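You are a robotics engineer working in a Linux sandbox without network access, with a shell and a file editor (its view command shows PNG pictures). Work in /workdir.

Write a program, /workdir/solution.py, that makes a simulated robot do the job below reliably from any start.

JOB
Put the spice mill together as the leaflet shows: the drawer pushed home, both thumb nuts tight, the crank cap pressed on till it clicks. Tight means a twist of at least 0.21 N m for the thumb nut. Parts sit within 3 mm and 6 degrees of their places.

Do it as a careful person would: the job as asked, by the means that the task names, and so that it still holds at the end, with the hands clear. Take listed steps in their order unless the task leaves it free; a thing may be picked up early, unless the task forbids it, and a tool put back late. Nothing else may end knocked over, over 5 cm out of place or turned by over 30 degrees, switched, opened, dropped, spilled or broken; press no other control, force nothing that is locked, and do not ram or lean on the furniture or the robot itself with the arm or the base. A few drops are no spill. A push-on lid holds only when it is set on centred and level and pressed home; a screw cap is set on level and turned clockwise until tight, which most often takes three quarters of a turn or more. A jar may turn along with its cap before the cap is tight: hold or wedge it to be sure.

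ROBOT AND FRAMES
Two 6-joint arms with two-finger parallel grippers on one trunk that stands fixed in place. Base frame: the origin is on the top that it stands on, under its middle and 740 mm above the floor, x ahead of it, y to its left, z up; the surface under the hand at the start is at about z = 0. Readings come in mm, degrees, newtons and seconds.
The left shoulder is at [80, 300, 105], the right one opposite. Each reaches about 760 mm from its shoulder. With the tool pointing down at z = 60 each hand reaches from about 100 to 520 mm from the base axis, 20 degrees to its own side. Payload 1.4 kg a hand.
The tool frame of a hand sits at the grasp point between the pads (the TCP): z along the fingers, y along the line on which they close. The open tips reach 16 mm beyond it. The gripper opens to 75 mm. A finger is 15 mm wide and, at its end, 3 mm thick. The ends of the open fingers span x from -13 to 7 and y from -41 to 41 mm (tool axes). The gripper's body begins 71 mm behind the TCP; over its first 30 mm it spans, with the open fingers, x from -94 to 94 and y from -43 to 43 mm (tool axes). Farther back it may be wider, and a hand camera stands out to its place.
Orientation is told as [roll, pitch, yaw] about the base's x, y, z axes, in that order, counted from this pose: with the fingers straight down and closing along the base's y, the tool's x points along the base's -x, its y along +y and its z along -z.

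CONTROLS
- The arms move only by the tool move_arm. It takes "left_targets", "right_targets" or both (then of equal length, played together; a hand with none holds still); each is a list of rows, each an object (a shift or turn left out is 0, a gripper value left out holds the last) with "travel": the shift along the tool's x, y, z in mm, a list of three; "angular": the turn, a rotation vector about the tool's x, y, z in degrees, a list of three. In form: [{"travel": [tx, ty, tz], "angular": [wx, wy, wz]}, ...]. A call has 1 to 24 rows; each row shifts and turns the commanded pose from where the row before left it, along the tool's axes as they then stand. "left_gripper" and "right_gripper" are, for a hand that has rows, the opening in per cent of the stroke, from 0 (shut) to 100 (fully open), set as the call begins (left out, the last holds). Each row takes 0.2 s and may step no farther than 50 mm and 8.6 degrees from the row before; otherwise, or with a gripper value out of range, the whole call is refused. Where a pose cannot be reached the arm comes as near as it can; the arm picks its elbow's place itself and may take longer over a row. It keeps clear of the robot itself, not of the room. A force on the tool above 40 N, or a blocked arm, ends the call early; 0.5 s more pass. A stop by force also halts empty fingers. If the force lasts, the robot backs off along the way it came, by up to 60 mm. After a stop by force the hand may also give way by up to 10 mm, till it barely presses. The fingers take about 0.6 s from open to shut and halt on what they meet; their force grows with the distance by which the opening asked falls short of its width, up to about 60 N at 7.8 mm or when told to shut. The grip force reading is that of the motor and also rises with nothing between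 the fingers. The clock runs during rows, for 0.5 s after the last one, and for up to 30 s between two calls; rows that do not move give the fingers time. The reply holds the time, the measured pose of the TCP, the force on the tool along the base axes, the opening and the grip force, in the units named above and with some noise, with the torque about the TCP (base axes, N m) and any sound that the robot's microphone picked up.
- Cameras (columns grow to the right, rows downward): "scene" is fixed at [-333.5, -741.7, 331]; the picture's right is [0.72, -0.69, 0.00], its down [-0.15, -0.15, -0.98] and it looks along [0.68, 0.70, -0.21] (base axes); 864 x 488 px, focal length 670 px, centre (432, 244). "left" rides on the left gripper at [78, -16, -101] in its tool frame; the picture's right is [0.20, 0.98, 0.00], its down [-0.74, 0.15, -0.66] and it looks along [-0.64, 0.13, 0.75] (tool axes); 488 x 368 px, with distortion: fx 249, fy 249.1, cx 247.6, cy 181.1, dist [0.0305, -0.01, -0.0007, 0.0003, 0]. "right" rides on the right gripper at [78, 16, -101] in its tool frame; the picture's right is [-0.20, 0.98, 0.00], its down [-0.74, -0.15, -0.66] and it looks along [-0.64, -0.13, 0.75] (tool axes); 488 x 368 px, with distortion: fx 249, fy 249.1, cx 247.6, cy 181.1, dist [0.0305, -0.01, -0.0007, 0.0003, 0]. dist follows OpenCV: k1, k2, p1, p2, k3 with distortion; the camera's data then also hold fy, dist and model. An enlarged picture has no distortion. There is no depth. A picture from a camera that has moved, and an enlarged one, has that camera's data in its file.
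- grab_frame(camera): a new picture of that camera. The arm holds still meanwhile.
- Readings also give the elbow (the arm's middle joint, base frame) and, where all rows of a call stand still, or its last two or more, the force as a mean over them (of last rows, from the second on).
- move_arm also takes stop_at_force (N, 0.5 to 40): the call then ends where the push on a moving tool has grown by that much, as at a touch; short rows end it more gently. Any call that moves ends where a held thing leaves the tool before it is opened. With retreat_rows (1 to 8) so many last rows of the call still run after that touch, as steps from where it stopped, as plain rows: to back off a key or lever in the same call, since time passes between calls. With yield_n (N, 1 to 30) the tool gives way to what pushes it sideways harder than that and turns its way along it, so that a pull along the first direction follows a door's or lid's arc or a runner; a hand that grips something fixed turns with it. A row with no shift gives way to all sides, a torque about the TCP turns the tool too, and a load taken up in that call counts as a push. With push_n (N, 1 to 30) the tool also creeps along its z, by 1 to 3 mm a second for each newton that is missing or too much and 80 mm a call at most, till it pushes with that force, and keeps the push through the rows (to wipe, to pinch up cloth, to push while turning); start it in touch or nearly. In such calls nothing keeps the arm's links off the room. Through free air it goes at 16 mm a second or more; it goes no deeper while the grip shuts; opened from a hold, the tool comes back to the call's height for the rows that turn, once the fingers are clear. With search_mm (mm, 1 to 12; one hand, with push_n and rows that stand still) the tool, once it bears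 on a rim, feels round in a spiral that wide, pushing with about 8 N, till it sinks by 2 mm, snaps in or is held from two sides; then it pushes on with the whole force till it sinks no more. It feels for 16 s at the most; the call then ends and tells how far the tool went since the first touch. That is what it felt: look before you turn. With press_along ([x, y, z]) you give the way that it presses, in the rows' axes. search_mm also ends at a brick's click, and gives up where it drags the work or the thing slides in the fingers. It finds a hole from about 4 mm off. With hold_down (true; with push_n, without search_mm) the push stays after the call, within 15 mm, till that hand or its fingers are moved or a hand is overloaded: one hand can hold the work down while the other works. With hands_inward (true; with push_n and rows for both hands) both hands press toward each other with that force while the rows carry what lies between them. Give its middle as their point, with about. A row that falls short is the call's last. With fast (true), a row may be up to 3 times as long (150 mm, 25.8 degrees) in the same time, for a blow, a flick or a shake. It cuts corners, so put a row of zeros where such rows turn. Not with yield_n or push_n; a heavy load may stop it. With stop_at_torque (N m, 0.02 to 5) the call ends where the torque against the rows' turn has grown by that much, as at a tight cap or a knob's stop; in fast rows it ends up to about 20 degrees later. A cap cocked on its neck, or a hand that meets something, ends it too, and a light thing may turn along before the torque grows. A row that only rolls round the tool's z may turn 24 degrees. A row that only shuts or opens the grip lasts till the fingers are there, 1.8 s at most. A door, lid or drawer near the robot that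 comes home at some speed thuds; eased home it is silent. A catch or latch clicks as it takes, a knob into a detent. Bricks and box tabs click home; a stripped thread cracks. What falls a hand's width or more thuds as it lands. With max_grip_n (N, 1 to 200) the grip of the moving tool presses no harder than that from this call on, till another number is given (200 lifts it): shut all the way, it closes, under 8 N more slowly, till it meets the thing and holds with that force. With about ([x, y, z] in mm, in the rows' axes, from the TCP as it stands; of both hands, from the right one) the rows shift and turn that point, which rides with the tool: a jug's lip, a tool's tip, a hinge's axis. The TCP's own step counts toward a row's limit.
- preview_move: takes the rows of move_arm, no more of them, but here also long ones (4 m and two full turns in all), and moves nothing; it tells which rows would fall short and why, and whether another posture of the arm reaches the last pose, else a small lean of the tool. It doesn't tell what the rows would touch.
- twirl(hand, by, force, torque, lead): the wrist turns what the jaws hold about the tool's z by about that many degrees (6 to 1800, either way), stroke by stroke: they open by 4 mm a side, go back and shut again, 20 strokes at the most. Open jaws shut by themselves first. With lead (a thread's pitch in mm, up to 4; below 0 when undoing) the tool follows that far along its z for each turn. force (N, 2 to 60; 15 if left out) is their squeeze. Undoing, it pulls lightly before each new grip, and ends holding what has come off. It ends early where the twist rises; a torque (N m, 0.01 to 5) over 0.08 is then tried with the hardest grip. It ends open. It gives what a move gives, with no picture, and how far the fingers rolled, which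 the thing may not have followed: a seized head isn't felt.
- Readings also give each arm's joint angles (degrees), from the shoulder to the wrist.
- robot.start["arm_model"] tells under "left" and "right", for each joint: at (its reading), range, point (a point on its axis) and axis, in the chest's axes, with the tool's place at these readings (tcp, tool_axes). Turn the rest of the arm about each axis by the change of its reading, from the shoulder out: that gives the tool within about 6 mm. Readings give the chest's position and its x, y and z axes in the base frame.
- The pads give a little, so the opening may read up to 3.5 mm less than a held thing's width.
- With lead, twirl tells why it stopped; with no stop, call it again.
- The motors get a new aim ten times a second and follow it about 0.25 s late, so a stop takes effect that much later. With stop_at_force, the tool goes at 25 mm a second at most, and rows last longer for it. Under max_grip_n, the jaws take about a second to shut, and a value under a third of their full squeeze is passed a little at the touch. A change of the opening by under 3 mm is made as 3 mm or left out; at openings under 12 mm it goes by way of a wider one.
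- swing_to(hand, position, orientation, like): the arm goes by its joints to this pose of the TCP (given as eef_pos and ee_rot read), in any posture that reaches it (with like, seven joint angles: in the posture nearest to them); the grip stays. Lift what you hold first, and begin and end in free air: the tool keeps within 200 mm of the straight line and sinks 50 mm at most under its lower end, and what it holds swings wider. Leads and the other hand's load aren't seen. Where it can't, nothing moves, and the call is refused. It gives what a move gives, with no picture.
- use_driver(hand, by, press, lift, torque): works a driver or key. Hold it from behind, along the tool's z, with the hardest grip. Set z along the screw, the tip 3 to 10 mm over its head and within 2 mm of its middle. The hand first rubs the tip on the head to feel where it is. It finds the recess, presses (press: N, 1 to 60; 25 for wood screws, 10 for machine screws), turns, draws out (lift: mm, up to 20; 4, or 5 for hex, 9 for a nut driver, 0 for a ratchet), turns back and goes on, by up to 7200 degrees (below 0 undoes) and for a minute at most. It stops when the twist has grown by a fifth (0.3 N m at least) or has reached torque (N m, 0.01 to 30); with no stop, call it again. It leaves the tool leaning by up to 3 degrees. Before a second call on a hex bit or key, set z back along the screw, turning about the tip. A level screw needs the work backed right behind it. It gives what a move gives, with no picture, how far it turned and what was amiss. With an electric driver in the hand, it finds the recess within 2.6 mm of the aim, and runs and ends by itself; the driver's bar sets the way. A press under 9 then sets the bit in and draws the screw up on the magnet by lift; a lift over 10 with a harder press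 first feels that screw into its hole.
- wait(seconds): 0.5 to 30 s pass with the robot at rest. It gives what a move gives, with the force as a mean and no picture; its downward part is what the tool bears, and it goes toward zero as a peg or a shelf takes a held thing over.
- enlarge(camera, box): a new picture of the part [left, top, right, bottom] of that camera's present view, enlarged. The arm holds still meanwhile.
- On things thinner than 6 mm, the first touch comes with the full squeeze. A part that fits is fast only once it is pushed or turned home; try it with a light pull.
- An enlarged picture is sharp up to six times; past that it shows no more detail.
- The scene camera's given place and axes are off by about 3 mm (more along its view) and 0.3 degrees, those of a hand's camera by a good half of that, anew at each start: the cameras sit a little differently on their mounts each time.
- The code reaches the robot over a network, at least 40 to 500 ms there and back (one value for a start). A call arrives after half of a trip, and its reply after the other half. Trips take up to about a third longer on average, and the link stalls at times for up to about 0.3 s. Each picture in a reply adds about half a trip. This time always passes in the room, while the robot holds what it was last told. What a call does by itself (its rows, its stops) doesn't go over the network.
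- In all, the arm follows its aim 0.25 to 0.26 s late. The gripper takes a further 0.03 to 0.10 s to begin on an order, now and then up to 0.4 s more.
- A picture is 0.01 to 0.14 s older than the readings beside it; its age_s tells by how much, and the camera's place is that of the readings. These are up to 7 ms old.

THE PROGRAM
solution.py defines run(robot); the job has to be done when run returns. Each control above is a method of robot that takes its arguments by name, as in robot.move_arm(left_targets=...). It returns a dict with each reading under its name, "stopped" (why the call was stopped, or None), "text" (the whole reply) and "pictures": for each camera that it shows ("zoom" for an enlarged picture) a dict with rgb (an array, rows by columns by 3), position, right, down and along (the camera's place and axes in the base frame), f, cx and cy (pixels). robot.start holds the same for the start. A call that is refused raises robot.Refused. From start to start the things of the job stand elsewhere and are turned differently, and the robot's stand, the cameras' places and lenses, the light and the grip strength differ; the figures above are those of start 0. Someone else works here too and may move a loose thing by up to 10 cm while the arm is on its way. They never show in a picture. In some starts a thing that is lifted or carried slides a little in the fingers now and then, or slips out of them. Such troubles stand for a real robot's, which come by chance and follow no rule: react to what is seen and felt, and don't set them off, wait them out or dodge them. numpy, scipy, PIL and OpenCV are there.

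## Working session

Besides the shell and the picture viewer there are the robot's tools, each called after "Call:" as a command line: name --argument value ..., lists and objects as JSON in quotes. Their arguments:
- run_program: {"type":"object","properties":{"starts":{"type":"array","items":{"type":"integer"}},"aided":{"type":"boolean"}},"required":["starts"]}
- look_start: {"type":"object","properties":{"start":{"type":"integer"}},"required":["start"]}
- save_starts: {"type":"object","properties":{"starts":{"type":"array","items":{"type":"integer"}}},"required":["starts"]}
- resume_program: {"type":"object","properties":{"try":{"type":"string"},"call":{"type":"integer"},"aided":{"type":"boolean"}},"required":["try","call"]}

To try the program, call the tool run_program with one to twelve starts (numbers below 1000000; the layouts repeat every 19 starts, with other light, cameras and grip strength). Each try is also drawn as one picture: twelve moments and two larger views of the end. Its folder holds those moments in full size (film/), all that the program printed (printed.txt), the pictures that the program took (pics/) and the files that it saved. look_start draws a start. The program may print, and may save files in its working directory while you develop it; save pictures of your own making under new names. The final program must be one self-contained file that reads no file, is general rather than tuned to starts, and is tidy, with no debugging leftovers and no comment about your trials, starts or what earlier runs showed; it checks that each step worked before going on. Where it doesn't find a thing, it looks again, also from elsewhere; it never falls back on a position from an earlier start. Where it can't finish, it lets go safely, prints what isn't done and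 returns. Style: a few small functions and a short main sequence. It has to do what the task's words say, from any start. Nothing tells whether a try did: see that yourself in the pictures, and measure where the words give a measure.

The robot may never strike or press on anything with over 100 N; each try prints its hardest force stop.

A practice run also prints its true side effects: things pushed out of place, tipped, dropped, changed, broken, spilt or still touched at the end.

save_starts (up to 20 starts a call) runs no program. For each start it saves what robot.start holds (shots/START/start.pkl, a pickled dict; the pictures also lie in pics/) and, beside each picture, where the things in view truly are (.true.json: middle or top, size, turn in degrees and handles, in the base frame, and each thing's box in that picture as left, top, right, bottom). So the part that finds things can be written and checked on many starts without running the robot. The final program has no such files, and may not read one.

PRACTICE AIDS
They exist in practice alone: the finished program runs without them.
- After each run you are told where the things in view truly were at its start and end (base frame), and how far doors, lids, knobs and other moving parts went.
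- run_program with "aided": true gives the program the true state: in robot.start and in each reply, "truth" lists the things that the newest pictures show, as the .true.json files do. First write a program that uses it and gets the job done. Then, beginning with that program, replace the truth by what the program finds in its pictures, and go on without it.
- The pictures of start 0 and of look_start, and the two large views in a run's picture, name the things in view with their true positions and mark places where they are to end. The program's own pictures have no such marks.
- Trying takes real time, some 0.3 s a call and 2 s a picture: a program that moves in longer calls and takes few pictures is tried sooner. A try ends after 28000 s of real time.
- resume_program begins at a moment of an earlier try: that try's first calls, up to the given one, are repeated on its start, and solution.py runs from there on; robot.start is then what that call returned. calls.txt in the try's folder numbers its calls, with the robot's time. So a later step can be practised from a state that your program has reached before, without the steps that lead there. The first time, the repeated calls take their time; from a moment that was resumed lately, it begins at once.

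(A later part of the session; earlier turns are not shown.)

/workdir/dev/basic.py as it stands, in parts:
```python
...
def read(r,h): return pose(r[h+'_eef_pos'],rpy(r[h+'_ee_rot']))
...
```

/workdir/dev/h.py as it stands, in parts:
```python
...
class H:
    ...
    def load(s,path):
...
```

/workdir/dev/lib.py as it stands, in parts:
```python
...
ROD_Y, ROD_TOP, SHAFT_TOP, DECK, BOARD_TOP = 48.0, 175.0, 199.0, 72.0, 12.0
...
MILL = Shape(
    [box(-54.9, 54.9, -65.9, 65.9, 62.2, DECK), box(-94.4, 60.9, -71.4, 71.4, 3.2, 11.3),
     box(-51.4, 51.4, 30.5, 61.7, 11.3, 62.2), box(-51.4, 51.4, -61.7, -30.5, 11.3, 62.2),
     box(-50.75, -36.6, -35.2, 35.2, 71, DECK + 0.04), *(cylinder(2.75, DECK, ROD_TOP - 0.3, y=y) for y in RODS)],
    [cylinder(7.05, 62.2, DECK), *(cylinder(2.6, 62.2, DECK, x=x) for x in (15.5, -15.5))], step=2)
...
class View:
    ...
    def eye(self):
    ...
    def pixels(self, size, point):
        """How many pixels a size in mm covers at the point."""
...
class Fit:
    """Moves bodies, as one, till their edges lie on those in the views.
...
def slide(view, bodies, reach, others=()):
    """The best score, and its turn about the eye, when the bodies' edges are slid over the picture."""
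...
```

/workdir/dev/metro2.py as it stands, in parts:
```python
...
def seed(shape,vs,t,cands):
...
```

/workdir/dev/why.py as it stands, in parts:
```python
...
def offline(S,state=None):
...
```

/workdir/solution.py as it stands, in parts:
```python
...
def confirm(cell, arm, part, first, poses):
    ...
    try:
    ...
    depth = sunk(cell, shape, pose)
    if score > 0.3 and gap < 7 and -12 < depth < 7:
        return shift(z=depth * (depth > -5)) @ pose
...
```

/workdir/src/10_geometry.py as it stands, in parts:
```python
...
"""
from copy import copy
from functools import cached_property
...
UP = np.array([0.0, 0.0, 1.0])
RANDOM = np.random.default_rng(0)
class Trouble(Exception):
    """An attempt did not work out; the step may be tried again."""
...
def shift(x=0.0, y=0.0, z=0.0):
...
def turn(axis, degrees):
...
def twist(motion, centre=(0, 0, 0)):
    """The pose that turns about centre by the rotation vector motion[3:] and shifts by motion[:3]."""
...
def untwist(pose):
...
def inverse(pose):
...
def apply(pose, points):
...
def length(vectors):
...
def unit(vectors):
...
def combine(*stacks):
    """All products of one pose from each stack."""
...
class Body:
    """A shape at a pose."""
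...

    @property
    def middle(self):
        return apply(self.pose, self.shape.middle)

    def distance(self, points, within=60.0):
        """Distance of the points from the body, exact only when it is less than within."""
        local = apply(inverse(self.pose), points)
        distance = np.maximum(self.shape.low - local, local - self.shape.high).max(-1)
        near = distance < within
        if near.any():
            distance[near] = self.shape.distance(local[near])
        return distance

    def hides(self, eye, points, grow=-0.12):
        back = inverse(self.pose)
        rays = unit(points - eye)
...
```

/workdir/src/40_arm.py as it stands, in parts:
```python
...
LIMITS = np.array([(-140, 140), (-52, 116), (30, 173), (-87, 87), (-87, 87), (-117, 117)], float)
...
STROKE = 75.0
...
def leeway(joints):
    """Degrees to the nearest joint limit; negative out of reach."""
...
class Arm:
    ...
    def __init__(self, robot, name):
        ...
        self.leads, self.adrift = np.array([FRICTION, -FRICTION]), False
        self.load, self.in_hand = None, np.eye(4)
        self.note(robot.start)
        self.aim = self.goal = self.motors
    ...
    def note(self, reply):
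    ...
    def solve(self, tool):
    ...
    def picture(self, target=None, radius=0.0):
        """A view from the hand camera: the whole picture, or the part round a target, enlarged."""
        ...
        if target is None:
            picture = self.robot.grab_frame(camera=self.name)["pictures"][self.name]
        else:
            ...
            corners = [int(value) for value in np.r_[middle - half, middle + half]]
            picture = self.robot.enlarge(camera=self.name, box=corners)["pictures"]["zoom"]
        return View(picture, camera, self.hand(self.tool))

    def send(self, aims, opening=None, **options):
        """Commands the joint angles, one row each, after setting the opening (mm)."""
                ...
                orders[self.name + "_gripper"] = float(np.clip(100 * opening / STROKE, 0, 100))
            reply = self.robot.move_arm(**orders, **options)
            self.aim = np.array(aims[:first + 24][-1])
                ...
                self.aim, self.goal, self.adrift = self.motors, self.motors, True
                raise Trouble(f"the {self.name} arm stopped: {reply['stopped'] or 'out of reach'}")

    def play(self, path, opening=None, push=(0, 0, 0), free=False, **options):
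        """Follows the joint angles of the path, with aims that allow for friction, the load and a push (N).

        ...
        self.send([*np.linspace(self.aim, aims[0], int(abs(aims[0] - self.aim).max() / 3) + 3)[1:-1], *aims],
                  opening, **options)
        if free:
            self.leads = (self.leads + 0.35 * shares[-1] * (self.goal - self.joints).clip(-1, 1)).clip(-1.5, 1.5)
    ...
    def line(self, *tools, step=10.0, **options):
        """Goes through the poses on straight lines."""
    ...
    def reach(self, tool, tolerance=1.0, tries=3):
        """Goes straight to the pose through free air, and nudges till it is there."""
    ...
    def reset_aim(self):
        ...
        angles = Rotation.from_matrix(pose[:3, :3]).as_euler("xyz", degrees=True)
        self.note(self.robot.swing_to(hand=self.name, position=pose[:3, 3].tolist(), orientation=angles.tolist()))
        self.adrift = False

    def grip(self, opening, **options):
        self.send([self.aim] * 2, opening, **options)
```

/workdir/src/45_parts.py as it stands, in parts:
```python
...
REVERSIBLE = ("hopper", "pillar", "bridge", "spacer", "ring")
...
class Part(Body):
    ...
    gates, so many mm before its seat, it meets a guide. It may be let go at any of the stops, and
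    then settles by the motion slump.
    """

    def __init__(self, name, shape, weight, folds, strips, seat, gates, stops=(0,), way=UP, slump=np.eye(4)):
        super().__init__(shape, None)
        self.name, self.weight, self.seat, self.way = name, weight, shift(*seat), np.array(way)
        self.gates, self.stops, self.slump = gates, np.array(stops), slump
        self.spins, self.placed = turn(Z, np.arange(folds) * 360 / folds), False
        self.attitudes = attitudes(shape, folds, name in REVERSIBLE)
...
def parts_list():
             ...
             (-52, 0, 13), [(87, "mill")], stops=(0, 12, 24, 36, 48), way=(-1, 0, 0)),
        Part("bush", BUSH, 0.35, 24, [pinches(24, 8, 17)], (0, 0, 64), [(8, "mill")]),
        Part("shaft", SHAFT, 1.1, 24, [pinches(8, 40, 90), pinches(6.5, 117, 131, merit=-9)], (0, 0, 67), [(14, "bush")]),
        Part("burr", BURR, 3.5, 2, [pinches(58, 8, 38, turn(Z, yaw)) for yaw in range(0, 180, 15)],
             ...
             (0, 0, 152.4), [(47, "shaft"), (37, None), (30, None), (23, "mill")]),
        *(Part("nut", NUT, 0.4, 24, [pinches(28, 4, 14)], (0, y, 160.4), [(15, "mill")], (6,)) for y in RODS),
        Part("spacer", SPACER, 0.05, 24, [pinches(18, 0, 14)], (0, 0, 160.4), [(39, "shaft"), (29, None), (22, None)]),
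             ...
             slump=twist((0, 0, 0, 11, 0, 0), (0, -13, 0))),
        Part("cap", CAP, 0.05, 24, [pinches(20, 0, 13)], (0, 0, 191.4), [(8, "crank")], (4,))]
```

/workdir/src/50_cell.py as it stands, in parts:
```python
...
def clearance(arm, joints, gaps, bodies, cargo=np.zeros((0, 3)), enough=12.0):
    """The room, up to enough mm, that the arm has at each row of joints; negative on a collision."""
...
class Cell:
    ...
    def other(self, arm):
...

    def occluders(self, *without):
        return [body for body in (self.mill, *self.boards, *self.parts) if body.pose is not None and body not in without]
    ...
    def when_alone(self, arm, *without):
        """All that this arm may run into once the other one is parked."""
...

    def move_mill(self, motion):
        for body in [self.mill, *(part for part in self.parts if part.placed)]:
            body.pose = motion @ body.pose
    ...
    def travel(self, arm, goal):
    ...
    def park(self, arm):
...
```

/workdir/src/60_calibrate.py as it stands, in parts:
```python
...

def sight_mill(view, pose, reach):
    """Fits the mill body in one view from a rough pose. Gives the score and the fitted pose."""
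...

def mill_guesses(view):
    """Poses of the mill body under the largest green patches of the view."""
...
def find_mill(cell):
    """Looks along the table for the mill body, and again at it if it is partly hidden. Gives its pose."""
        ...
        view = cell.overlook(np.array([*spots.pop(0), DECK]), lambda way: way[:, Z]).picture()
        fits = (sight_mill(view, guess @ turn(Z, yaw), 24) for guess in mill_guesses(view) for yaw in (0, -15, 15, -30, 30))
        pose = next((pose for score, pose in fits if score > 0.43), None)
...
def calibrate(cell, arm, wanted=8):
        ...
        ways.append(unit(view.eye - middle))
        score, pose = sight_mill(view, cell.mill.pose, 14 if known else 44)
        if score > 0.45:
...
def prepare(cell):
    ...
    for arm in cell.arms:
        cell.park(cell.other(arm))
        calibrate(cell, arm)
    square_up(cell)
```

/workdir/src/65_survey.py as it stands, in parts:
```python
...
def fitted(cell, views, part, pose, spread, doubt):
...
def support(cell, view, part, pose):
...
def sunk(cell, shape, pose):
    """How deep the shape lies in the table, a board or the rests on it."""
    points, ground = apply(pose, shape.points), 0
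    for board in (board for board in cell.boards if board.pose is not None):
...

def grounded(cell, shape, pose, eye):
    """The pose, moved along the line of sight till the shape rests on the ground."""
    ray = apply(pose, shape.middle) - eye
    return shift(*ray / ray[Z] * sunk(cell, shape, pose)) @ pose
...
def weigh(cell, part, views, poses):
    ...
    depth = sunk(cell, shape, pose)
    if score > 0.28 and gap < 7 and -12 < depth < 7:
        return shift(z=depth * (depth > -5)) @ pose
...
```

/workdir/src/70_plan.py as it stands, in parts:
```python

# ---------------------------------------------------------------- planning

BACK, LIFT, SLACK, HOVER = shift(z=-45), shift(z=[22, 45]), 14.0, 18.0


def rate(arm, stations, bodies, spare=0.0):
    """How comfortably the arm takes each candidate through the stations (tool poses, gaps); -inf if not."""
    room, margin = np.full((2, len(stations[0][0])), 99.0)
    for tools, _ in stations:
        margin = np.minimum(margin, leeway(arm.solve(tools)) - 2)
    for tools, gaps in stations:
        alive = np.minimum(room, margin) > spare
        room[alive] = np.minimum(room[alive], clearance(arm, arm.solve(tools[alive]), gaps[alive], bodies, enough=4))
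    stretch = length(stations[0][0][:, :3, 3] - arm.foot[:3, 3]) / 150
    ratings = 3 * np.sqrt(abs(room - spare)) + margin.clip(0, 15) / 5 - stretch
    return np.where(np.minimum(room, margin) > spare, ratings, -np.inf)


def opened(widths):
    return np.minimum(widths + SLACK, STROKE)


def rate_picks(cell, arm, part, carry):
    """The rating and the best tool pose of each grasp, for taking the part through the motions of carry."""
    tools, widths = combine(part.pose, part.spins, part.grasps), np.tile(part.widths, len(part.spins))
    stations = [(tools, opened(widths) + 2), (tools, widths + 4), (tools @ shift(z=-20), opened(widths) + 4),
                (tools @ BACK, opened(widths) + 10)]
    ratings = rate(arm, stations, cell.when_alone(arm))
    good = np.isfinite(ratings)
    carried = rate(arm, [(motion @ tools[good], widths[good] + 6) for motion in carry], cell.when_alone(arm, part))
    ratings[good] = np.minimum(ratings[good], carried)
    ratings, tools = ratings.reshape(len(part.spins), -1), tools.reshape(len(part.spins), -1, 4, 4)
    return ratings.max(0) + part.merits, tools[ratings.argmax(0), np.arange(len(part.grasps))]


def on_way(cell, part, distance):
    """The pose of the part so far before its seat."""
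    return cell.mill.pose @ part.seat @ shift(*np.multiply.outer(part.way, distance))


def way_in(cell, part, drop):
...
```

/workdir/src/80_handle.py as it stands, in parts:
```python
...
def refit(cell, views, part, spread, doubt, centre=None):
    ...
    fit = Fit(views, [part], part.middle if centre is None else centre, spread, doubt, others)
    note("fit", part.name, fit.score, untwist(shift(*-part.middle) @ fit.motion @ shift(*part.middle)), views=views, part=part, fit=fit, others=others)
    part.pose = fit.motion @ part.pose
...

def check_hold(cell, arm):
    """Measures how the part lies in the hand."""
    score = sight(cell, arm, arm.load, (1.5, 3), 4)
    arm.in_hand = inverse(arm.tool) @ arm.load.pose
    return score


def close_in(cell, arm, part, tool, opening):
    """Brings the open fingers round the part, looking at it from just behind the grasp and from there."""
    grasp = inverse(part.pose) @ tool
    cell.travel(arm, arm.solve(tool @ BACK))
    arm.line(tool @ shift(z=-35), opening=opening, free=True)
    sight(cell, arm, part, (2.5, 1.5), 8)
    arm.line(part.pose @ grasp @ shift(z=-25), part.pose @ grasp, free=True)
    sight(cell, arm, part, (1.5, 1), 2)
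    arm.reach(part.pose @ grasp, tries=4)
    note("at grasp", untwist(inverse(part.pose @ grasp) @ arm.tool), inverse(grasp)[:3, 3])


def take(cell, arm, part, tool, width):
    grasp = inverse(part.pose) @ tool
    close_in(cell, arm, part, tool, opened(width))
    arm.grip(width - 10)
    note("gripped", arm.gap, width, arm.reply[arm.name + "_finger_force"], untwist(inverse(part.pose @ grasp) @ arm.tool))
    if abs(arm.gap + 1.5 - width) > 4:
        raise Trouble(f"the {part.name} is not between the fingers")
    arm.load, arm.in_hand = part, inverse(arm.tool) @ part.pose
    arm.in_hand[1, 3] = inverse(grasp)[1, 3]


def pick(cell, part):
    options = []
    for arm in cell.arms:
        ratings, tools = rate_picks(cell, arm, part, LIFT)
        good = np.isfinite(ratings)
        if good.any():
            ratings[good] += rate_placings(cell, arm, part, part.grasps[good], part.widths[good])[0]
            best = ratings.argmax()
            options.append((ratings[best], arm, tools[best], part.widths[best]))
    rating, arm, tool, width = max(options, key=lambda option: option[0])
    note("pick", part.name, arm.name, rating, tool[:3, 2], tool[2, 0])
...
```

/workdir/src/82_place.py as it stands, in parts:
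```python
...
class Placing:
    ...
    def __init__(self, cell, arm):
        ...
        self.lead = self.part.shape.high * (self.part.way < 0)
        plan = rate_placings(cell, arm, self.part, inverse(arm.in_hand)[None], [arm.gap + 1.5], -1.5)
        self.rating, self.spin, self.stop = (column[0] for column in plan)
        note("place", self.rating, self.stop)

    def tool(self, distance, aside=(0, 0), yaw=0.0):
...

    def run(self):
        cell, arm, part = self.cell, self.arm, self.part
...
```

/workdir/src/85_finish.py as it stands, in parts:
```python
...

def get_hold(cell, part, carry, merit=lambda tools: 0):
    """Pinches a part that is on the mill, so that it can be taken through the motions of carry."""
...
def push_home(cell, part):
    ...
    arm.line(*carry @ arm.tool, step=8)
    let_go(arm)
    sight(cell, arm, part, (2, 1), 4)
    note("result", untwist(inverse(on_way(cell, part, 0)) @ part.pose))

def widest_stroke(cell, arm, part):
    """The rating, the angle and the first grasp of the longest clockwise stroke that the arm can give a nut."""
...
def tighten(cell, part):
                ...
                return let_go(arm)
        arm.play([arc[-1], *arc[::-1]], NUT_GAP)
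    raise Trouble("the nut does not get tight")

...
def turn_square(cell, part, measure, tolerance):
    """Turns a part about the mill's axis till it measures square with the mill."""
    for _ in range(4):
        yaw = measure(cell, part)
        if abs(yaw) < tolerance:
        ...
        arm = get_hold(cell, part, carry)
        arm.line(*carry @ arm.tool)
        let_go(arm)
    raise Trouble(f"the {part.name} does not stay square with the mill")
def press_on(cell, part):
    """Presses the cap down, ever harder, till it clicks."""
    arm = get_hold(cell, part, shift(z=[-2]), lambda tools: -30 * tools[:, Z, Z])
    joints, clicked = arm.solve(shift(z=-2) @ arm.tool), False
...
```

```bash
cd /workdir && python3 - <<'E'
def edit(p,*pairs):
    s=open(p).read()
    for a,b in pairs:
        assert a in s,(p,a)
        s=s.replace(a,b)
    open(p,'w').write(s)
def between(p,a,b,new):
    s=open(p).read(); i=s.index(a); j=s.index(b,i) if b else len(s)
    open(p,'w').write(s[:i]+new+s[j:])

edit('src/10_geometry.py',("from copy import copy","from collections import namedtuple\nfrom contextlib import suppress\nfrom copy import copy"))
# arm: refusals, lost loads
edit('src/40_arm.py',
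 ("        self.load, self.in_hand = None, np.eye(4)\n","        self.load, self.in_hand, self.holding_gap = None, np.eye(4), 0.0\n"),
 ("    @property\n    def joints(self):",'''    def call(self, control, **arguments):
        try:
            return getattr(self.robot, control)(**arguments)
        except self.robot.Refused as refusal:
            raise Trouble(f"{control} was refused: {refusal}") from refusal

    @property
    def joints(self):'''),
 ('self.robot.grab_frame(camera=self.name)','self.call("grab_frame", camera=self.name)'),
 ('self.robot.enlarge(camera=self.name, box=corners)','self.call("enlarge", camera=self.name, box=corners)'),
 ('self.robot.move_arm(**orders, **options)','self.call("move_arm", **orders)'),
 ('self.robot.swing_to(hand=self.name,','self.call("swing_to", hand=self.name,'),
 ("def send(self, aims, opening=None, **options):","def send(self, aims, opening=None):"),
 ("push=(0, 0, 0), free=False, **options):","push=(0, 0, 0), free=False):"),
 ("*aims],\n                  opening, **options)","*aims], opening)"),
 ("    def grip(self, opening, **options):\n        self.send([self.aim] * 2, opening, **options)","    def grip(self, opening):\n        self.send([self.aim] * 2, opening)"),
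 ('''or 'out of reach'}")\n''','''or 'out of reach'}")
            if self.load and opening is None and self.gap < self.holding_gap - 4:
                raise Trouble(f"the {self.load.name} has slipped out of the fingers")\n'''))
edit('src/45_parts.py',
 ("stops=(0,), way=UP, slump=np.eye(4)):","stops=(0,), way=UP, slump=np.eye(4), rests=(0,)):"),
 ("    then settles by the motion slump.\n","    then settles by the motion slump. On the table it lies still at any of the tilts in rests.\n"),
 ("self.gates, self.stops, self.slump = gates, np.array(stops), slump","self.gates, self.stops, self.slump, self.rests = gates, np.array(stops), slump, rests"),
 ("self.spins, self.placed = turn(Z, np.arange(folds) * 360 / folds), False","self.spins, self.placed, self.mishaps = turn(Z, np.arange(folds) * 360 / folds), False, 0"),
 ('(0, 0, 64), [(8, "mill")]),','(0, 0, 64), [(8, "mill")], rests=(0, 90)),'),
 ('(0, 0, 67), [(14, "bush")]),','(0, 0, 67), [(14, "bush")], rests=(96.6,)),'),
 ('[(15, "mill")], (6,))','[(15, "mill")], (6,), rests=(0, 90))'),
 ('[(8, "crank")], (4,))','[(8, "crank")], (4,), rests=(0, 90))'))
edit('src/50_cell.py',
 ("    def occluders(self",'''    def holder(self, part):
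        return next((arm for arm in self.arms if arm.load is part), None)

    def occluders(self'''),
 ("    def move_mill(self, motion):\n        for body in [self.mill, *(part for part in self.parts if part.placed)]:",'''    @property
    def built(self):
        return [self.mill, *(part for part in self.parts if part.placed)]

    def ground(self, points):
        """The height of the table, of a board or of the rests on it under each point."""
        height = np.zeros(len(points))
        for board in (board for board in self.boards if board.pose is not None):
            local = apply(inverse(board.pose), points)[:, :2]
            for low, high in ((piece.min(0), piece.max(0)) for piece in board.shape.pieces if len(piece) == 8):
                height = np.maximum(height, high[Z] * ((local > low[:2] + 2) & (local < high[:2] - 2)).all(1))
        return height

    def move_mill(self, motion):
        for body in self.built:'''))
between('src/65_survey.py','    points, ground = apply(pose, shape.points), 0','\n\ndef grounded','''    points = apply(pose, shape.points)
    return (cell.ground(points) - points[:, Z]).max()
''')
edit('src/65_survey.py',("score > 0.28 and gap","score > 0.3 and gap"))

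# mill search with parts on it
between('src/60_calibrate.py','def sight_mill','def mill_guesses','''def sight_mill(cell, view, pose, reach):
    """Fits the mill, as far as it is built, in one view from a rough pose. Gives the score and the fitted pose."""
    def bodies(pose):
        return [Body(MILL, pose), *(Body(part.shape, pose @ inverse(cell.mill.pose) @ part.pose) for part in cell.built[1:])]
    rolls = [twist(np.r_[0, 0, 0, roll * unit(pose[:3, 3] - view.eye)], view.eye) for roll in (0, -2.5, 2.5, -5, 5)]
    starts = [(*slide(view, bodies(roll @ pose), reach), roll) for roll in rolls[:1 if reach < 20 else 5]]
    _, slid, roll = max(starts, key=lambda start: start[0])
    pose = slid @ roll @ pose
    fit = Fit([view], bodies(pose), apply(pose, MILL.middle), (15, 4), 5)
    return fit.score, fit.motion @ pose


''')
edit('src/60_calibrate.py',("sight_mill(view, guess @","sight_mill(cell, view, guess @"),("sight_mill(view, cell.mill.pose","sight_mill(cell, view, cell.mill.pose"),
 ("roll * unit(pose[:3, 3] - view.eye)","roll * unit(apply(pose, MILL.middle) - view.eye)"))

open('src/70_plan.py','w').write('''

# ---------------------------------------------------------------- planning

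BACK, LIFT, SLACK, HOVER = shift(z=-45), shift(z=[22, 45]), 14.0, 18.0
Grips = namedtuple("Grips", "arm grasps widths ratings")
Pick = namedtuple("Pick", "rating arm tool grasp width")


def rate(arm, stations, bodies, spare=0.0):
    """How comfortably the arm takes each candidate through the stations (tool poses, gaps); -inf if not."""
    room, margin = np.full((2, len(stations[0][0])), 99.0)
    for tools, _ in stations:
        margin = np.minimum(margin, leeway(arm.solve(tools)) - 2)
    for tools, gaps in stations:
        alive = np.minimum(room, margin) > spare
        room[alive] = np.minimum(room[alive], clearance(arm, arm.solve(tools[alive]), gaps[alive], bodies, enough=4))
    stretch = length(stations[0][0][:, :3, 3] - arm.foot[:3, 3]) / 150
    ratings = 3 * np.sqrt(abs(room - spare)) + margin.clip(0, 15) / 5 - stretch
    return np.where(np.minimum(room, margin) > spare, ratings, -np.inf)


def opened(widths):
    return np.minimum(widths + SLACK, STROKE)


def all_grips(cell, part):
    """Every grasp of the part for each arm; after a mishap, other ones are favoured."""
    ratings = part.merits + RANDOM.normal(0, min(part.mishaps, 2), len(part.merits))
    return [Grips(arm, part.grasps, part.widths, ratings) for arm in cell.arms]


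def rerated(grips, ratings):
    """Those of the grips that are any good with these ratings added."""
    good = np.isfinite(grips.ratings + ratings)
    return Grips(grips.arm, grips.grasps[good], grips.widths[good], (grips.ratings + ratings)[good])


def rate_picks(cell, part, grips, carry=LIFT):
    """The rating and the best tool pose of each grasp, for taking the part through the motions of carry."""
    arm, turns = grips.arm, part.spins
    if part.name in REVERSIBLE and abs(part.pose[Z, Z]) < 0.5:
        turns = combine([np.eye(4), twist((0, 0, 0, 180, 0, 0), part.shape.middle)], turns)
    tools, widths = combine(part.pose, turns, grips.grasps), np.tile(grips.widths, len(turns))
    stations = [(tools, opened(widths) + 2), (tools, widths + 4), (tools @ shift(z=-20), opened(widths) + 4),
                (tools @ BACK, opened(widths) + 10)]
    ratings = rate(arm, stations, cell.when_alone(arm))
    good = np.isfinite(ratings)
    carried = rate(arm, [(motion @ tools[good], widths[good] + 6) for motion in carry], cell.when_alone(arm, part))
    ratings[good] = np.minimum(ratings[good], carried)
    ratings, tools = ratings.reshape(len(turns), len(grips.grasps)), tools.reshape(len(turns), len(grips.grasps), 4, 4)
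    return ratings.max(0), tools[ratings.argmax(0), np.arange(len(grips.grasps))]


def best_pick(cell, part, choices, carry=LIFT):
    """The best way to take the part with one of these sets of grips; None if there is none."""
    picks = [Pick(rating + merit, grips.arm, tool, grasp, width) for grips in choices
             for rating, tool, grasp, width, merit in zip(*rate_picks(cell, part, grips, carry), *grips[1:])]
    return max((pick for pick in picks if np.isfinite(pick.rating)), key=lambda pick: pick.rating, default=None)


def on_way(cell, part, distance):
    """The pose of the part so far before its seat."""
    return cell.mill.pose @ part.seat @ shift(*np.multiply.outer(part.way, distance))


def way_in(cell, part, drop):
    """Poses of the part from where its approach begins to where it is let go."""
    first = part.gates[0][0] + HOVER
    return on_way(cell, part, np.linspace(first, drop, int((first - drop) / 30) + 2))


def rate_placings(cell, part, grips, spare=0.0):
    """The rating of each grasp for putting the part on, with the best spin of the part and the best drop."""
    widths, ratings = np.tile(grips.widths, len(part.spins)), []
    for drop in part.stops:
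        way = [combine(pose, part.spins, grips.grasps) for pose in way_in(cell, part, drop)]
        stations = [(way[-1], opened(widths) - 4), *((tools, widths) for tools in way), (way[-1] @ BACK, opened(widths) - 4)]
        ratings.append(rate(grips.arm, stations, cell.when_alone(grips.arm, part), spare) - drop / 8)
    ratings = np.reshape(ratings, (len(part.stops) * len(part.spins), len(grips.grasps)))
    drop, spin = np.divmod(ratings.argmax(0), len(part.spins))
    return ratings.max(0), part.spins[spin], part.stops[drop]


def placeable(cell, part, choices):
    return [rerated(grips, rate_placings(cell, part, grips)[0]) for grips in choices]


def resting_poses(cell, part):
    """Poses in which the part would lie still on a free and level spot."""
    draws = np.random.default_rng(part.mishaps).uniform((190, -480, 0), (450, 480, 360), (500, 3))
    cloud, things = part.shape.cloud(6), cell.things(part)
    for k, (x, y, yaw) in enumerate(draws):
        pose = shift(x, y) @ turn(Z, yaw) @ turn(Y, part.rests[k % len(part.rests)]) @ shift(*-part.shape.middle)
        points = apply(pose, cloud)
        heights = cell.ground(points + 12 * unit((points - (x, y, 0)) * (1, 1, 0)))
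        rise = heights[0] - points[:, Z].min()
        if np.ptp(heights) == 0 and all(body.distance(points + (rise + 7) * UP).min() > (6 if body in cell.boards else 20) for body in things):
            yield shift(z=rise) @ pose


def best_stopover(cell, part, holds, wishes):
    """The best way to set the part down with one of the holds, so that it can be taken with one of the wishes."""
    start, options = part.pose, []
    for part.pose in resting_poses(cell, part):
        down = best_pick(cell, part, holds)
        up = down and best_pick(cell, part, wishes)
        if up:
            options.append(down._replace(rating=down.rating + up.rating))
        if len(options) == 8:
            break
    part.pose = start
    if not options:
        raise Trouble(f"there is no way to get the {part.name} into a grasp that puts it on")
    return max(options, key=lambda option: option.rating)


def plan_pick(cell, part):
    """A pick that lets the part be put on, or else one that lets it be set down in a better place."""
    holds = [rerated(grips, rate_picks(cell, part, grips)[0]) for grips in all_grips(cell, part)]
    pick = best_pick(cell, part, placeable(cell, part, holds))
    if pick:
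        return pick
    down = best_stopover(cell, part, holds, placeable(cell, part, all_grips(cell, part)))
    return best_pick(cell, part, [Grips(down.arm, down.grasp[None], np.array([down.width]), [0.0])])
''')

between('src/80_handle.py','def check_hold',None,'''def check_hold(cell, arm):
    """Measures how the part lies in the hand, also if it has slid or swung between the pads."""
    part, view = arm.load, arm.picture(arm.load.middle, 0.5 * arm.load.shape.size + 12)
    held, fits = part.pose, []
    for pitch, doubt in ((0, 4), (0, 12), (-12, 8), (12, 8), (-24, 8), (24, 8), (-36, 8), (36, 8)):
        part.pose = arm.tool @ twist((0, 0, 0, 0, pitch, 0), (0, 0, 8)) @ inverse(arm.tool) @ held
        fits.append((track(cell, view, part, (1.5, 3), doubt) + 0.05 * (not fits), part.pose))
        if fits[-1][0] > 0.45:
            break
    score, pose = max(fits, key=lambda fit: fit[0])
    part.pose = pose if score > 0.3 else held
    arm.in_hand = inverse(arm.tool) @ part.pose


def close_in(cell, arm, part, tool, opening):
    """Brings the open fingers round the part, looking at it from just behind the grasp and from there."""
    grasp = inverse(part.pose) @ tool
    cell.park(cell.other(arm))
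    cell.travel(arm, arm.solve(tool @ BACK))
    arm.line(tool @ shift(z=-35), opening=opening, free=True)
    for spread, doubt, gaps in (((2.5, 1.5), 8, (-25, 0)), ((1.5, 1), 2, ())):
        known = part.pose
        if sight(cell, arm, part, spread, doubt) < 0.28 - 0.04 * part.mishaps:
            part.pose = known
            raise Trouble(f"the {part.name} is not where it was")
        if gaps:
            arm.line(*part.pose @ grasp @ shift(z=gaps), free=True)
    arm.reach(part.pose @ grasp, tries=4)
    note("at grasp", untwist(inverse(part.pose @ grasp) @ arm.tool), inverse(grasp)[:3, 3])


def take(cell, part, pick):
    """Shuts the fingers on the part as planned, and gives the arm."""
    note("pick", part.name, pick.arm.name, pick.rating, pick.tool[:3, 2], pick.tool[2, 0])
    arm, part.pose = pick.arm, pick.tool @ inverse(pick.grasp)
    close_in(cell, arm, part, pick.tool, opened(pick.width))
    arm.grip(pick.width - 10)
    note("gripped", arm.gap, pick.width, arm.reply[arm.name + "_finger_force"], untwist(inverse(part.pose @ pick.grasp) @ arm.tool))
    if abs(arm.gap + 1.5 - pick.width) > 4:
        raise Trouble(f"the {part.name} is not between the fingers")
    arm.load, arm.in_hand, arm.holding_gap = part, inverse(arm.tool) @ part.pose, arm.gap
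    arm.in_hand[1, 3] = inverse(pick.grasp)[1, 3]
    return arm


def pick_up(cell, part):
    arm = take(cell, part, plan_pick(cell, part))
    arm.line(LIFT[-1] @ arm.tool)
    check_hold(cell, arm)
    return arm


def present_grip(arm):
    return Grips(arm, inverse(arm.in_hand)[None], np.array([arm.gap + 1.5]), np.zeros(1))


def let_go(arm, room=11.0):
    arm.load = None
    arm.play([arm.joints] * 2, min(arm.gap + room, STROKE))
    arm.line(arm.tool @ BACK, step=15)


def put_down(cell, arm, wishes):
    """Sets the held part down where it can be taken with one of the wished grips."""
    part = arm.load
    tool = best_stopover(cell, part, [present_grip(arm)], wishes).tool
    note("put down", part.name, (tool @ arm.in_hand)[:3, 3], (tool @ arm.in_hand)[:3, 2])
    cell.park(cell.other(arm))
    cell.travel(arm, arm.solve(LIFT[-1] @ tool))
    arm.line(shift(z=8) @ tool, free=True)
    arm.line(shift(z=-1.5) @ tool, step=3)
    part.pose = tool @ arm.in_hand
    arm.load = None
    let_go(arm, 15)
''')
between('src/80_handle.py','def sight','def check_hold','''def track(cell, view, part, spread, doubt):
    """Finds the part in a view, within doubt mm of where it should be. Gives the score."""
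    slid = slide(view, [part], view.pixels(doubt, part.middle), cell.occluders(part))[1]
    note("slid", apply(slid, part.middle) - part.middle)
    part.pose = shift(*apply(slid, part.middle) - part.middle) @ part.pose
    return refit(cell, [view], part, spread, 1.5)


def sight(cell, arm, part, spread, doubt):
    return track(cell, arm.picture(part.middle, 0.5 * part.shape.size + doubt + 6), part, spread, doubt)


''')
edit('src/80_handle.py',('note("fit", part.name, fit.score,','note("fit", part.name, fit.score, [100 * support(cell, v, part, fit.motion @ part.pose) for v in views],'))

edit('src/82_place.py',
 ('''        plan = rate_placings(cell, arm, self.part, inverse(arm.in_hand)[None], [arm.gap + 1.5], -1.5)
        self.rating, self.spin, self.stop = (column[0] for column in plan)
        note("place", self.rating, self.stop)
''','''        rating, self.spin, self.stop = (column[0] for column in rate_placings(cell, self.part, present_grip(arm), -1.5))
        self.possible = np.isfinite(rating)
        note("place", rating, self.stop)
'''))
between('src/82_place.py','    def run(self):',None,'''    def hover(self):
        """Carries the part to where its approach begins."""
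        self.cell.park(self.cell.other(self.arm))
        self.cell.travel(self.arm, self.arm.solve(self.tool(self.part.gates[0][0] + HOVER)))
        check_hold(self.cell, self.arm)

    def insert(self):
        """Passes the part over its guides and lets it go; after a mishap it draws the part off again."""
        cell, arm, part = self.cell, self.arm, self.part
        self.watch(self.nose(max(distance for distance, name in part.gates if name)), (arm.tool @ arm.mount)[:3, 3])
        try:
            for distance, name in part.gates:
                self.thread(distance, name and (cell.mill if name == "mill" else cell.part(name)))
            arm.line(self.tool(self.stop), step=6, push=-0.8 * part.way)
        except Trouble:
            if not arm.has_lost_load:
                arm.line(self.tool(part.gates[0][0] + HOVER), step=6)
            raise
        note("seated", self.miss(0), arm.reply[arm.name + "_force"])
        let_go(arm)


def resting_place(cell, part, distance=0.0):
    """Where the part comes to rest when it has been put on, or so far before that."""
    return on_way(cell, part, part.stops[0] + distance) @ part.slump


def distance_to_go(cell, part):
    return (inverse(on_way(cell, part, 0) @ part.slump) @ part.pose)[:3, 3] @ part.way


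def find_on_mill(cell, part, views, distances):
    """Looks in the views for the part at these distances before its resting place, and notes what it finds."""
    part.placed = False
    views = anchor(cell, views, apply(resting_place(cell, part, distances[0]), part.shape.middle))
    poses = [fitted(cell, views, part, pose, (1.5, 1.5), 3) for pose in resting_place(cell, part, np.array(distances))]
    scores = [max(support(cell, view, part, pose) for view in views) for pose in poses]
    part.placed, part.pose = max(scores) > 0.28, poses[np.argmax(scores)]
    note("result", part.name, max(scores), [100 * support(cell, view, part, part.pose) for view in views], untwist(inverse(resting_place(cell, part)) @ part.pose), views=views, part=part, pose=part.pose)
    return part.placed


def check_seat(cell, part, distance):
    """Checks, from where the hands are, that the part is about so far before its resting place."""
    middle = apply(resting_place(cell, part, distance), part.shape.middle)
    if not find_on_mill(cell, part, [arm.picture(middle, 66) for arm in cell.arms], [distance, distance + 5]):
        raise Trouble(f"the {part.name} is not seen in its place")


def put_on(cell, part):
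    """Picks the part up, changes the grasp by way of the table if need be, and puts it on the mill."""
    for _ in range(3):
        if part.placed:
            return
        arm = cell.holder(part) or pick_up(cell, part)
        if (placing := Placing(cell, arm)).possible:
            placing.hover()
        if (placing := Placing(cell, arm)).possible:
            placing.insert()
            return check_seat(cell, part, placing.stop * (not part.way[Z]))
        put_down(cell, arm, placeable(cell, part, all_grips(cell, part)))
    raise Trouble(f"no grasp puts the {part.name} on")
''')
edit('src/40_arm.py',("            if self.load and opening is None and self.gap < self.holding_gap - 4:","            if self.has_lost_load:"),
 ("    @property\n    def joints(self):",'''    @property
    def has_lost_load(self):
        return self.load and (self.gap < self.holding_gap - 4 or "left the tool" in self.reply["text"])

    @property
    def joints(self):'''))

between('src/85_finish.py','def get_hold','def widest_stroke','''def get_hold(cell, part, carry, merits=0.0):
    """Pinches a part that is on the mill, so that it can be taken through the motions of carry."""
    pick = best_pick(cell, part, [rerated(grips, merits) for grips in all_grips(cell, part)], carry)
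    if not pick:
        raise Trouble(f"no hand can get at the {part.name}")
    return take(cell, part, pick)


def push_home(cell, part):
    """Takes hold of a part that has stopped short of its resting place, and brings it there."""
    for _ in range(4):
        rest = resting_place(cell, part)
        if distance_to_go(cell, part) - part.stops[0] < (2.5 if part.way[Z] else 1.5):
            part.pose = on_way(cell, part, distance_to_go(cell, part)) if part.stops[0] else rest
            return
        carry = shift(*np.outer(apply(rest, part.shape.middle - 2.5 * part.way) - part.middle, (0.5, 1)))
        arm = get_hold(cell, part, carry)
        arm.line(*carry @ arm.tool, step=8)
        let_go(arm, 15)
        check_seat(cell, part, 0)
    raise Trouble(f"the {part.name} does not go home")


''')
edit('src/85_finish.py',("    cell.park(cell.other(arm))\n    height","    height"),
 ("        arm.play([arc[-1], *arc[::-1]], NUT_GAP)\n","        part.pose = on_way(cell, part, max(left - stroke / 360, 0))\n        arm.play([arc[-1], *arc[::-1]], NUT_GAP)\n"),
 ("    for _ in range(4):\n        yaw","    for _ in range(6):\n        yaw"),
 ("        arm.line(*carry @ arm.tool)\n        let_go(arm)","        arm.line(*carry @ arm.tool)\n        let_go(arm, 15)"),
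 ("lambda tools: -30 * tools[:, Z, Z])","-30 * part.grasps[:, Z, Z])"),
 ("    let_go(arm)\n    if not clicked","    let_go(arm, 15)\n    if not clicked"))
open('src/90_main.py','w').write('''

# ---------------------------------------------------------------- the job

def withdraw(cell, arm):
    """Brings a hand out into free air. It keeps a loose part that it still holds, and lets go of all else."""
    if arm.has_lost_load or arm.load and arm.load.placed:
        arm.load = None
    if not arm.load and clearance(arm, arm.joints[None].clip(*LIMITS.T), arm.gap, cell.things())[0] < 11:
        with suppress(Trouble):
            let_go(arm, 14)


def recover(cell, part):
    """After a mishap, parks the arms and looks where the mill and the part are now."""
    part.mishaps += 1
    spot = np.r_[part.middle[:2], BOARD_TOP] if part.pose is not None else part.last_spot
    for arm in cell.arms:
        withdraw(cell, arm)
    for arm in sorted(cell.arms, key=lambda arm: bool(arm.load)):
        cell.park(arm)
    middle = apply(resting_place(cell, part), part.shape.middle)
    try:
        views = anchor(cell, look_round(cell, middle, (200, 280), 90), middle)
    except Trouble:
        cell.move_mill(find_mill(cell) @ inverse(cell.mill.pose))
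        middle = apply(resting_place(cell, part), part.shape.middle)
        views = anchor(cell, look_round(cell, middle, (200, 280), 90), middle)
    if cell.holder(part):
        return check_hold(cell, cell.holder(part))
    if not find_on_mill(cell, part, views, np.arange(-part.stops[0], part.gates[0][0], 4)):
        part.pose, part.last_spot = None, spot
        search(cell, [part], spot)


def persist(cell, step, part):
    """Does one step of the job, and after a mishap takes stock and tries again."""
    for attempt in range(6):
        try:
            if attempt:
                recover(cell, part)
            return step(cell, part)
        except Trouble as trouble:
            print(f"{part.name}: {trouble}")
            note("TROUBLE", part.name, str(trouble))
    raise Trouble(f"{step.__name__} failed for the {part.name}")


def fit_part(cell, part):
    put_on(cell, part)
    push_home(cell, part)


def square_shaft(cell, shaft):
    turn_square(cell, shaft, square_yaw, 4)


def square_crank(cell, crank):
    turn_square(cell, crank, crank_yaw, 2.5)


def job_steps(cell):
    drawer, bush, shaft, *frame, nut, other_nut, spacer, ring, crank, cap = cell.parts
    return [*((fit_part, part) for part in (drawer, bush, shaft, *frame, nut, other_nut)),
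            (tighten, nut), (tighten, other_nut), (tighten, nut), (fit_part, spacer), (fit_part, ring),
            (square_shaft, shaft), (fit_part, crank), (fit_part, cap), (press_on, cap), (square_crank, crank)]


def stand_down(cell):
    """Sets down what a hand still holds, and takes both hands clear."""
    for arm in cell.arms:
        with suppress(Trouble):
            withdraw(cell, arm)
            if arm.load:
                put_down(cell, arm, [present_grip(arm)])
    for arm in cell.arms:
        with suppress(Trouble):
            cell.park(arm)
''')
E
python3 dev/build.py; cat > dev/feas.py <<'E'
"offline: is there a plan for each part?"
from why import *
import glob,os
L.note=lambda *a,**k:0
def state(S):
    f=sorted(glob.glob(f'/workdir/runs/0[3-9]*_start{S}/survey.pkl'))
    cell=offline(S)
    if f:
        for p in cell.parts: p.pose=None
        truth.seed(L,cell,pickle.load(open(f[0],'rb'))['truth'])
    return cell
if __name__=='__main__':
  for S in sys.argv[1:]:
    cell=state(int(S)); out=[]
    for p in cell.parts:
        if p.pose is not None and not 5<p.t['tilt']<170:
            t0=time.process_time()
            try:
                holds=[rerated(g,rate_picks(cell,p,g)[0]) for g in all_grips(cell,p)]
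                k=best_pick(cell,p,placeable(cell,p,holds))
                if not k:
                    w=placeable(cell,p,all_grips(cell,p)); n=[len(g.grasps) for g in holds+w]
                    d=best_stopover(cell,p,holds,w); q=d.tool@inverse(d.grasp); out.append(f'{p.name} via {q[:3,3].round()} z{q[2,2]:.0f} {d.arm.name} {d.rating:.0f} {time.process_time()-t0:.0f}s')
                elif k.rating<14: out.append(f'{p.name} low {k.rating:.0f}')
            except Trouble: out.append(f'{p.name} NONE {n} {time.process_time()-t0:.0f}s')
        p.pose=on_way(cell,p,0); p.placed=True
    print(S,' | '.join(out),flush=True)
E
cd dev; export OMP_NUM_THREADS=1; (timeout 570 python3 feas.py 8 2 5 15 1 6 12 > /tmp/o1.txt 2>&1 &); timeout 570 python3 feas.py 11 9 13 10 14 0 18; cat /tmp/o1.txt
```

```text
1839 lines
11 drawer via [201.  25.   0.] z1 left 41 13s | burr via [217. 124.   0.] z1 left 36 8s | nut NONE [12, 38, 158, 168] 9s
9 bridge NONE [0, 350, 44, 0] 17s | spacer NONE [0, 16, 30, 63] 6s | crank NONE [0, 189, 29, 0] 11s
13 crank via [176. -99.   0.] z1 right 28 4s
10 burr via [ 236. -107.    0.] z1 left 35 25s | bridge NONE [0, 350, 44, 0] 17s | crank NONE [0, 220, 29, 0] 10s
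14 
0 
18 spacer NONE [0, 0, 62, 38] 5s
8 bush via [290. 213.  24.] z0 left 32 13s | bridge NONE [0, 350, 44, 0] 17s | crank NONE [0, 188, 29, 0] 10s
2 drawer via [201.  25.  -0.] z1 left 41 13s
5 drawer via [201.  25.   0.] z1 left 41 15s | burr via [217. 124.   0.] z1 left 36 4s
15 nut NONE [43, 42, 178, 76] 11s
1 
6 drawer low 11
12 
```

```bash
cd /workdir; ls; wc -l src/*.py
```

```text
dev
pics
runs
shots
solution.py
src
start0
tt.py
  208 src/10_geometry.py
   65 src/20_models.py
  165 src/30_vision.py
  232 src/40_arm.py
   74 src/45_parts.py
  186 src/50_cell.py
  108 src/60_calibrate.py
  216 src/65_survey.py
  125 src/70_plan.py
   99 src/80_handle.py
  157 src/82_place.py
  126 src/85_finish.py
   78 src/90_main.py
 1839 total
```

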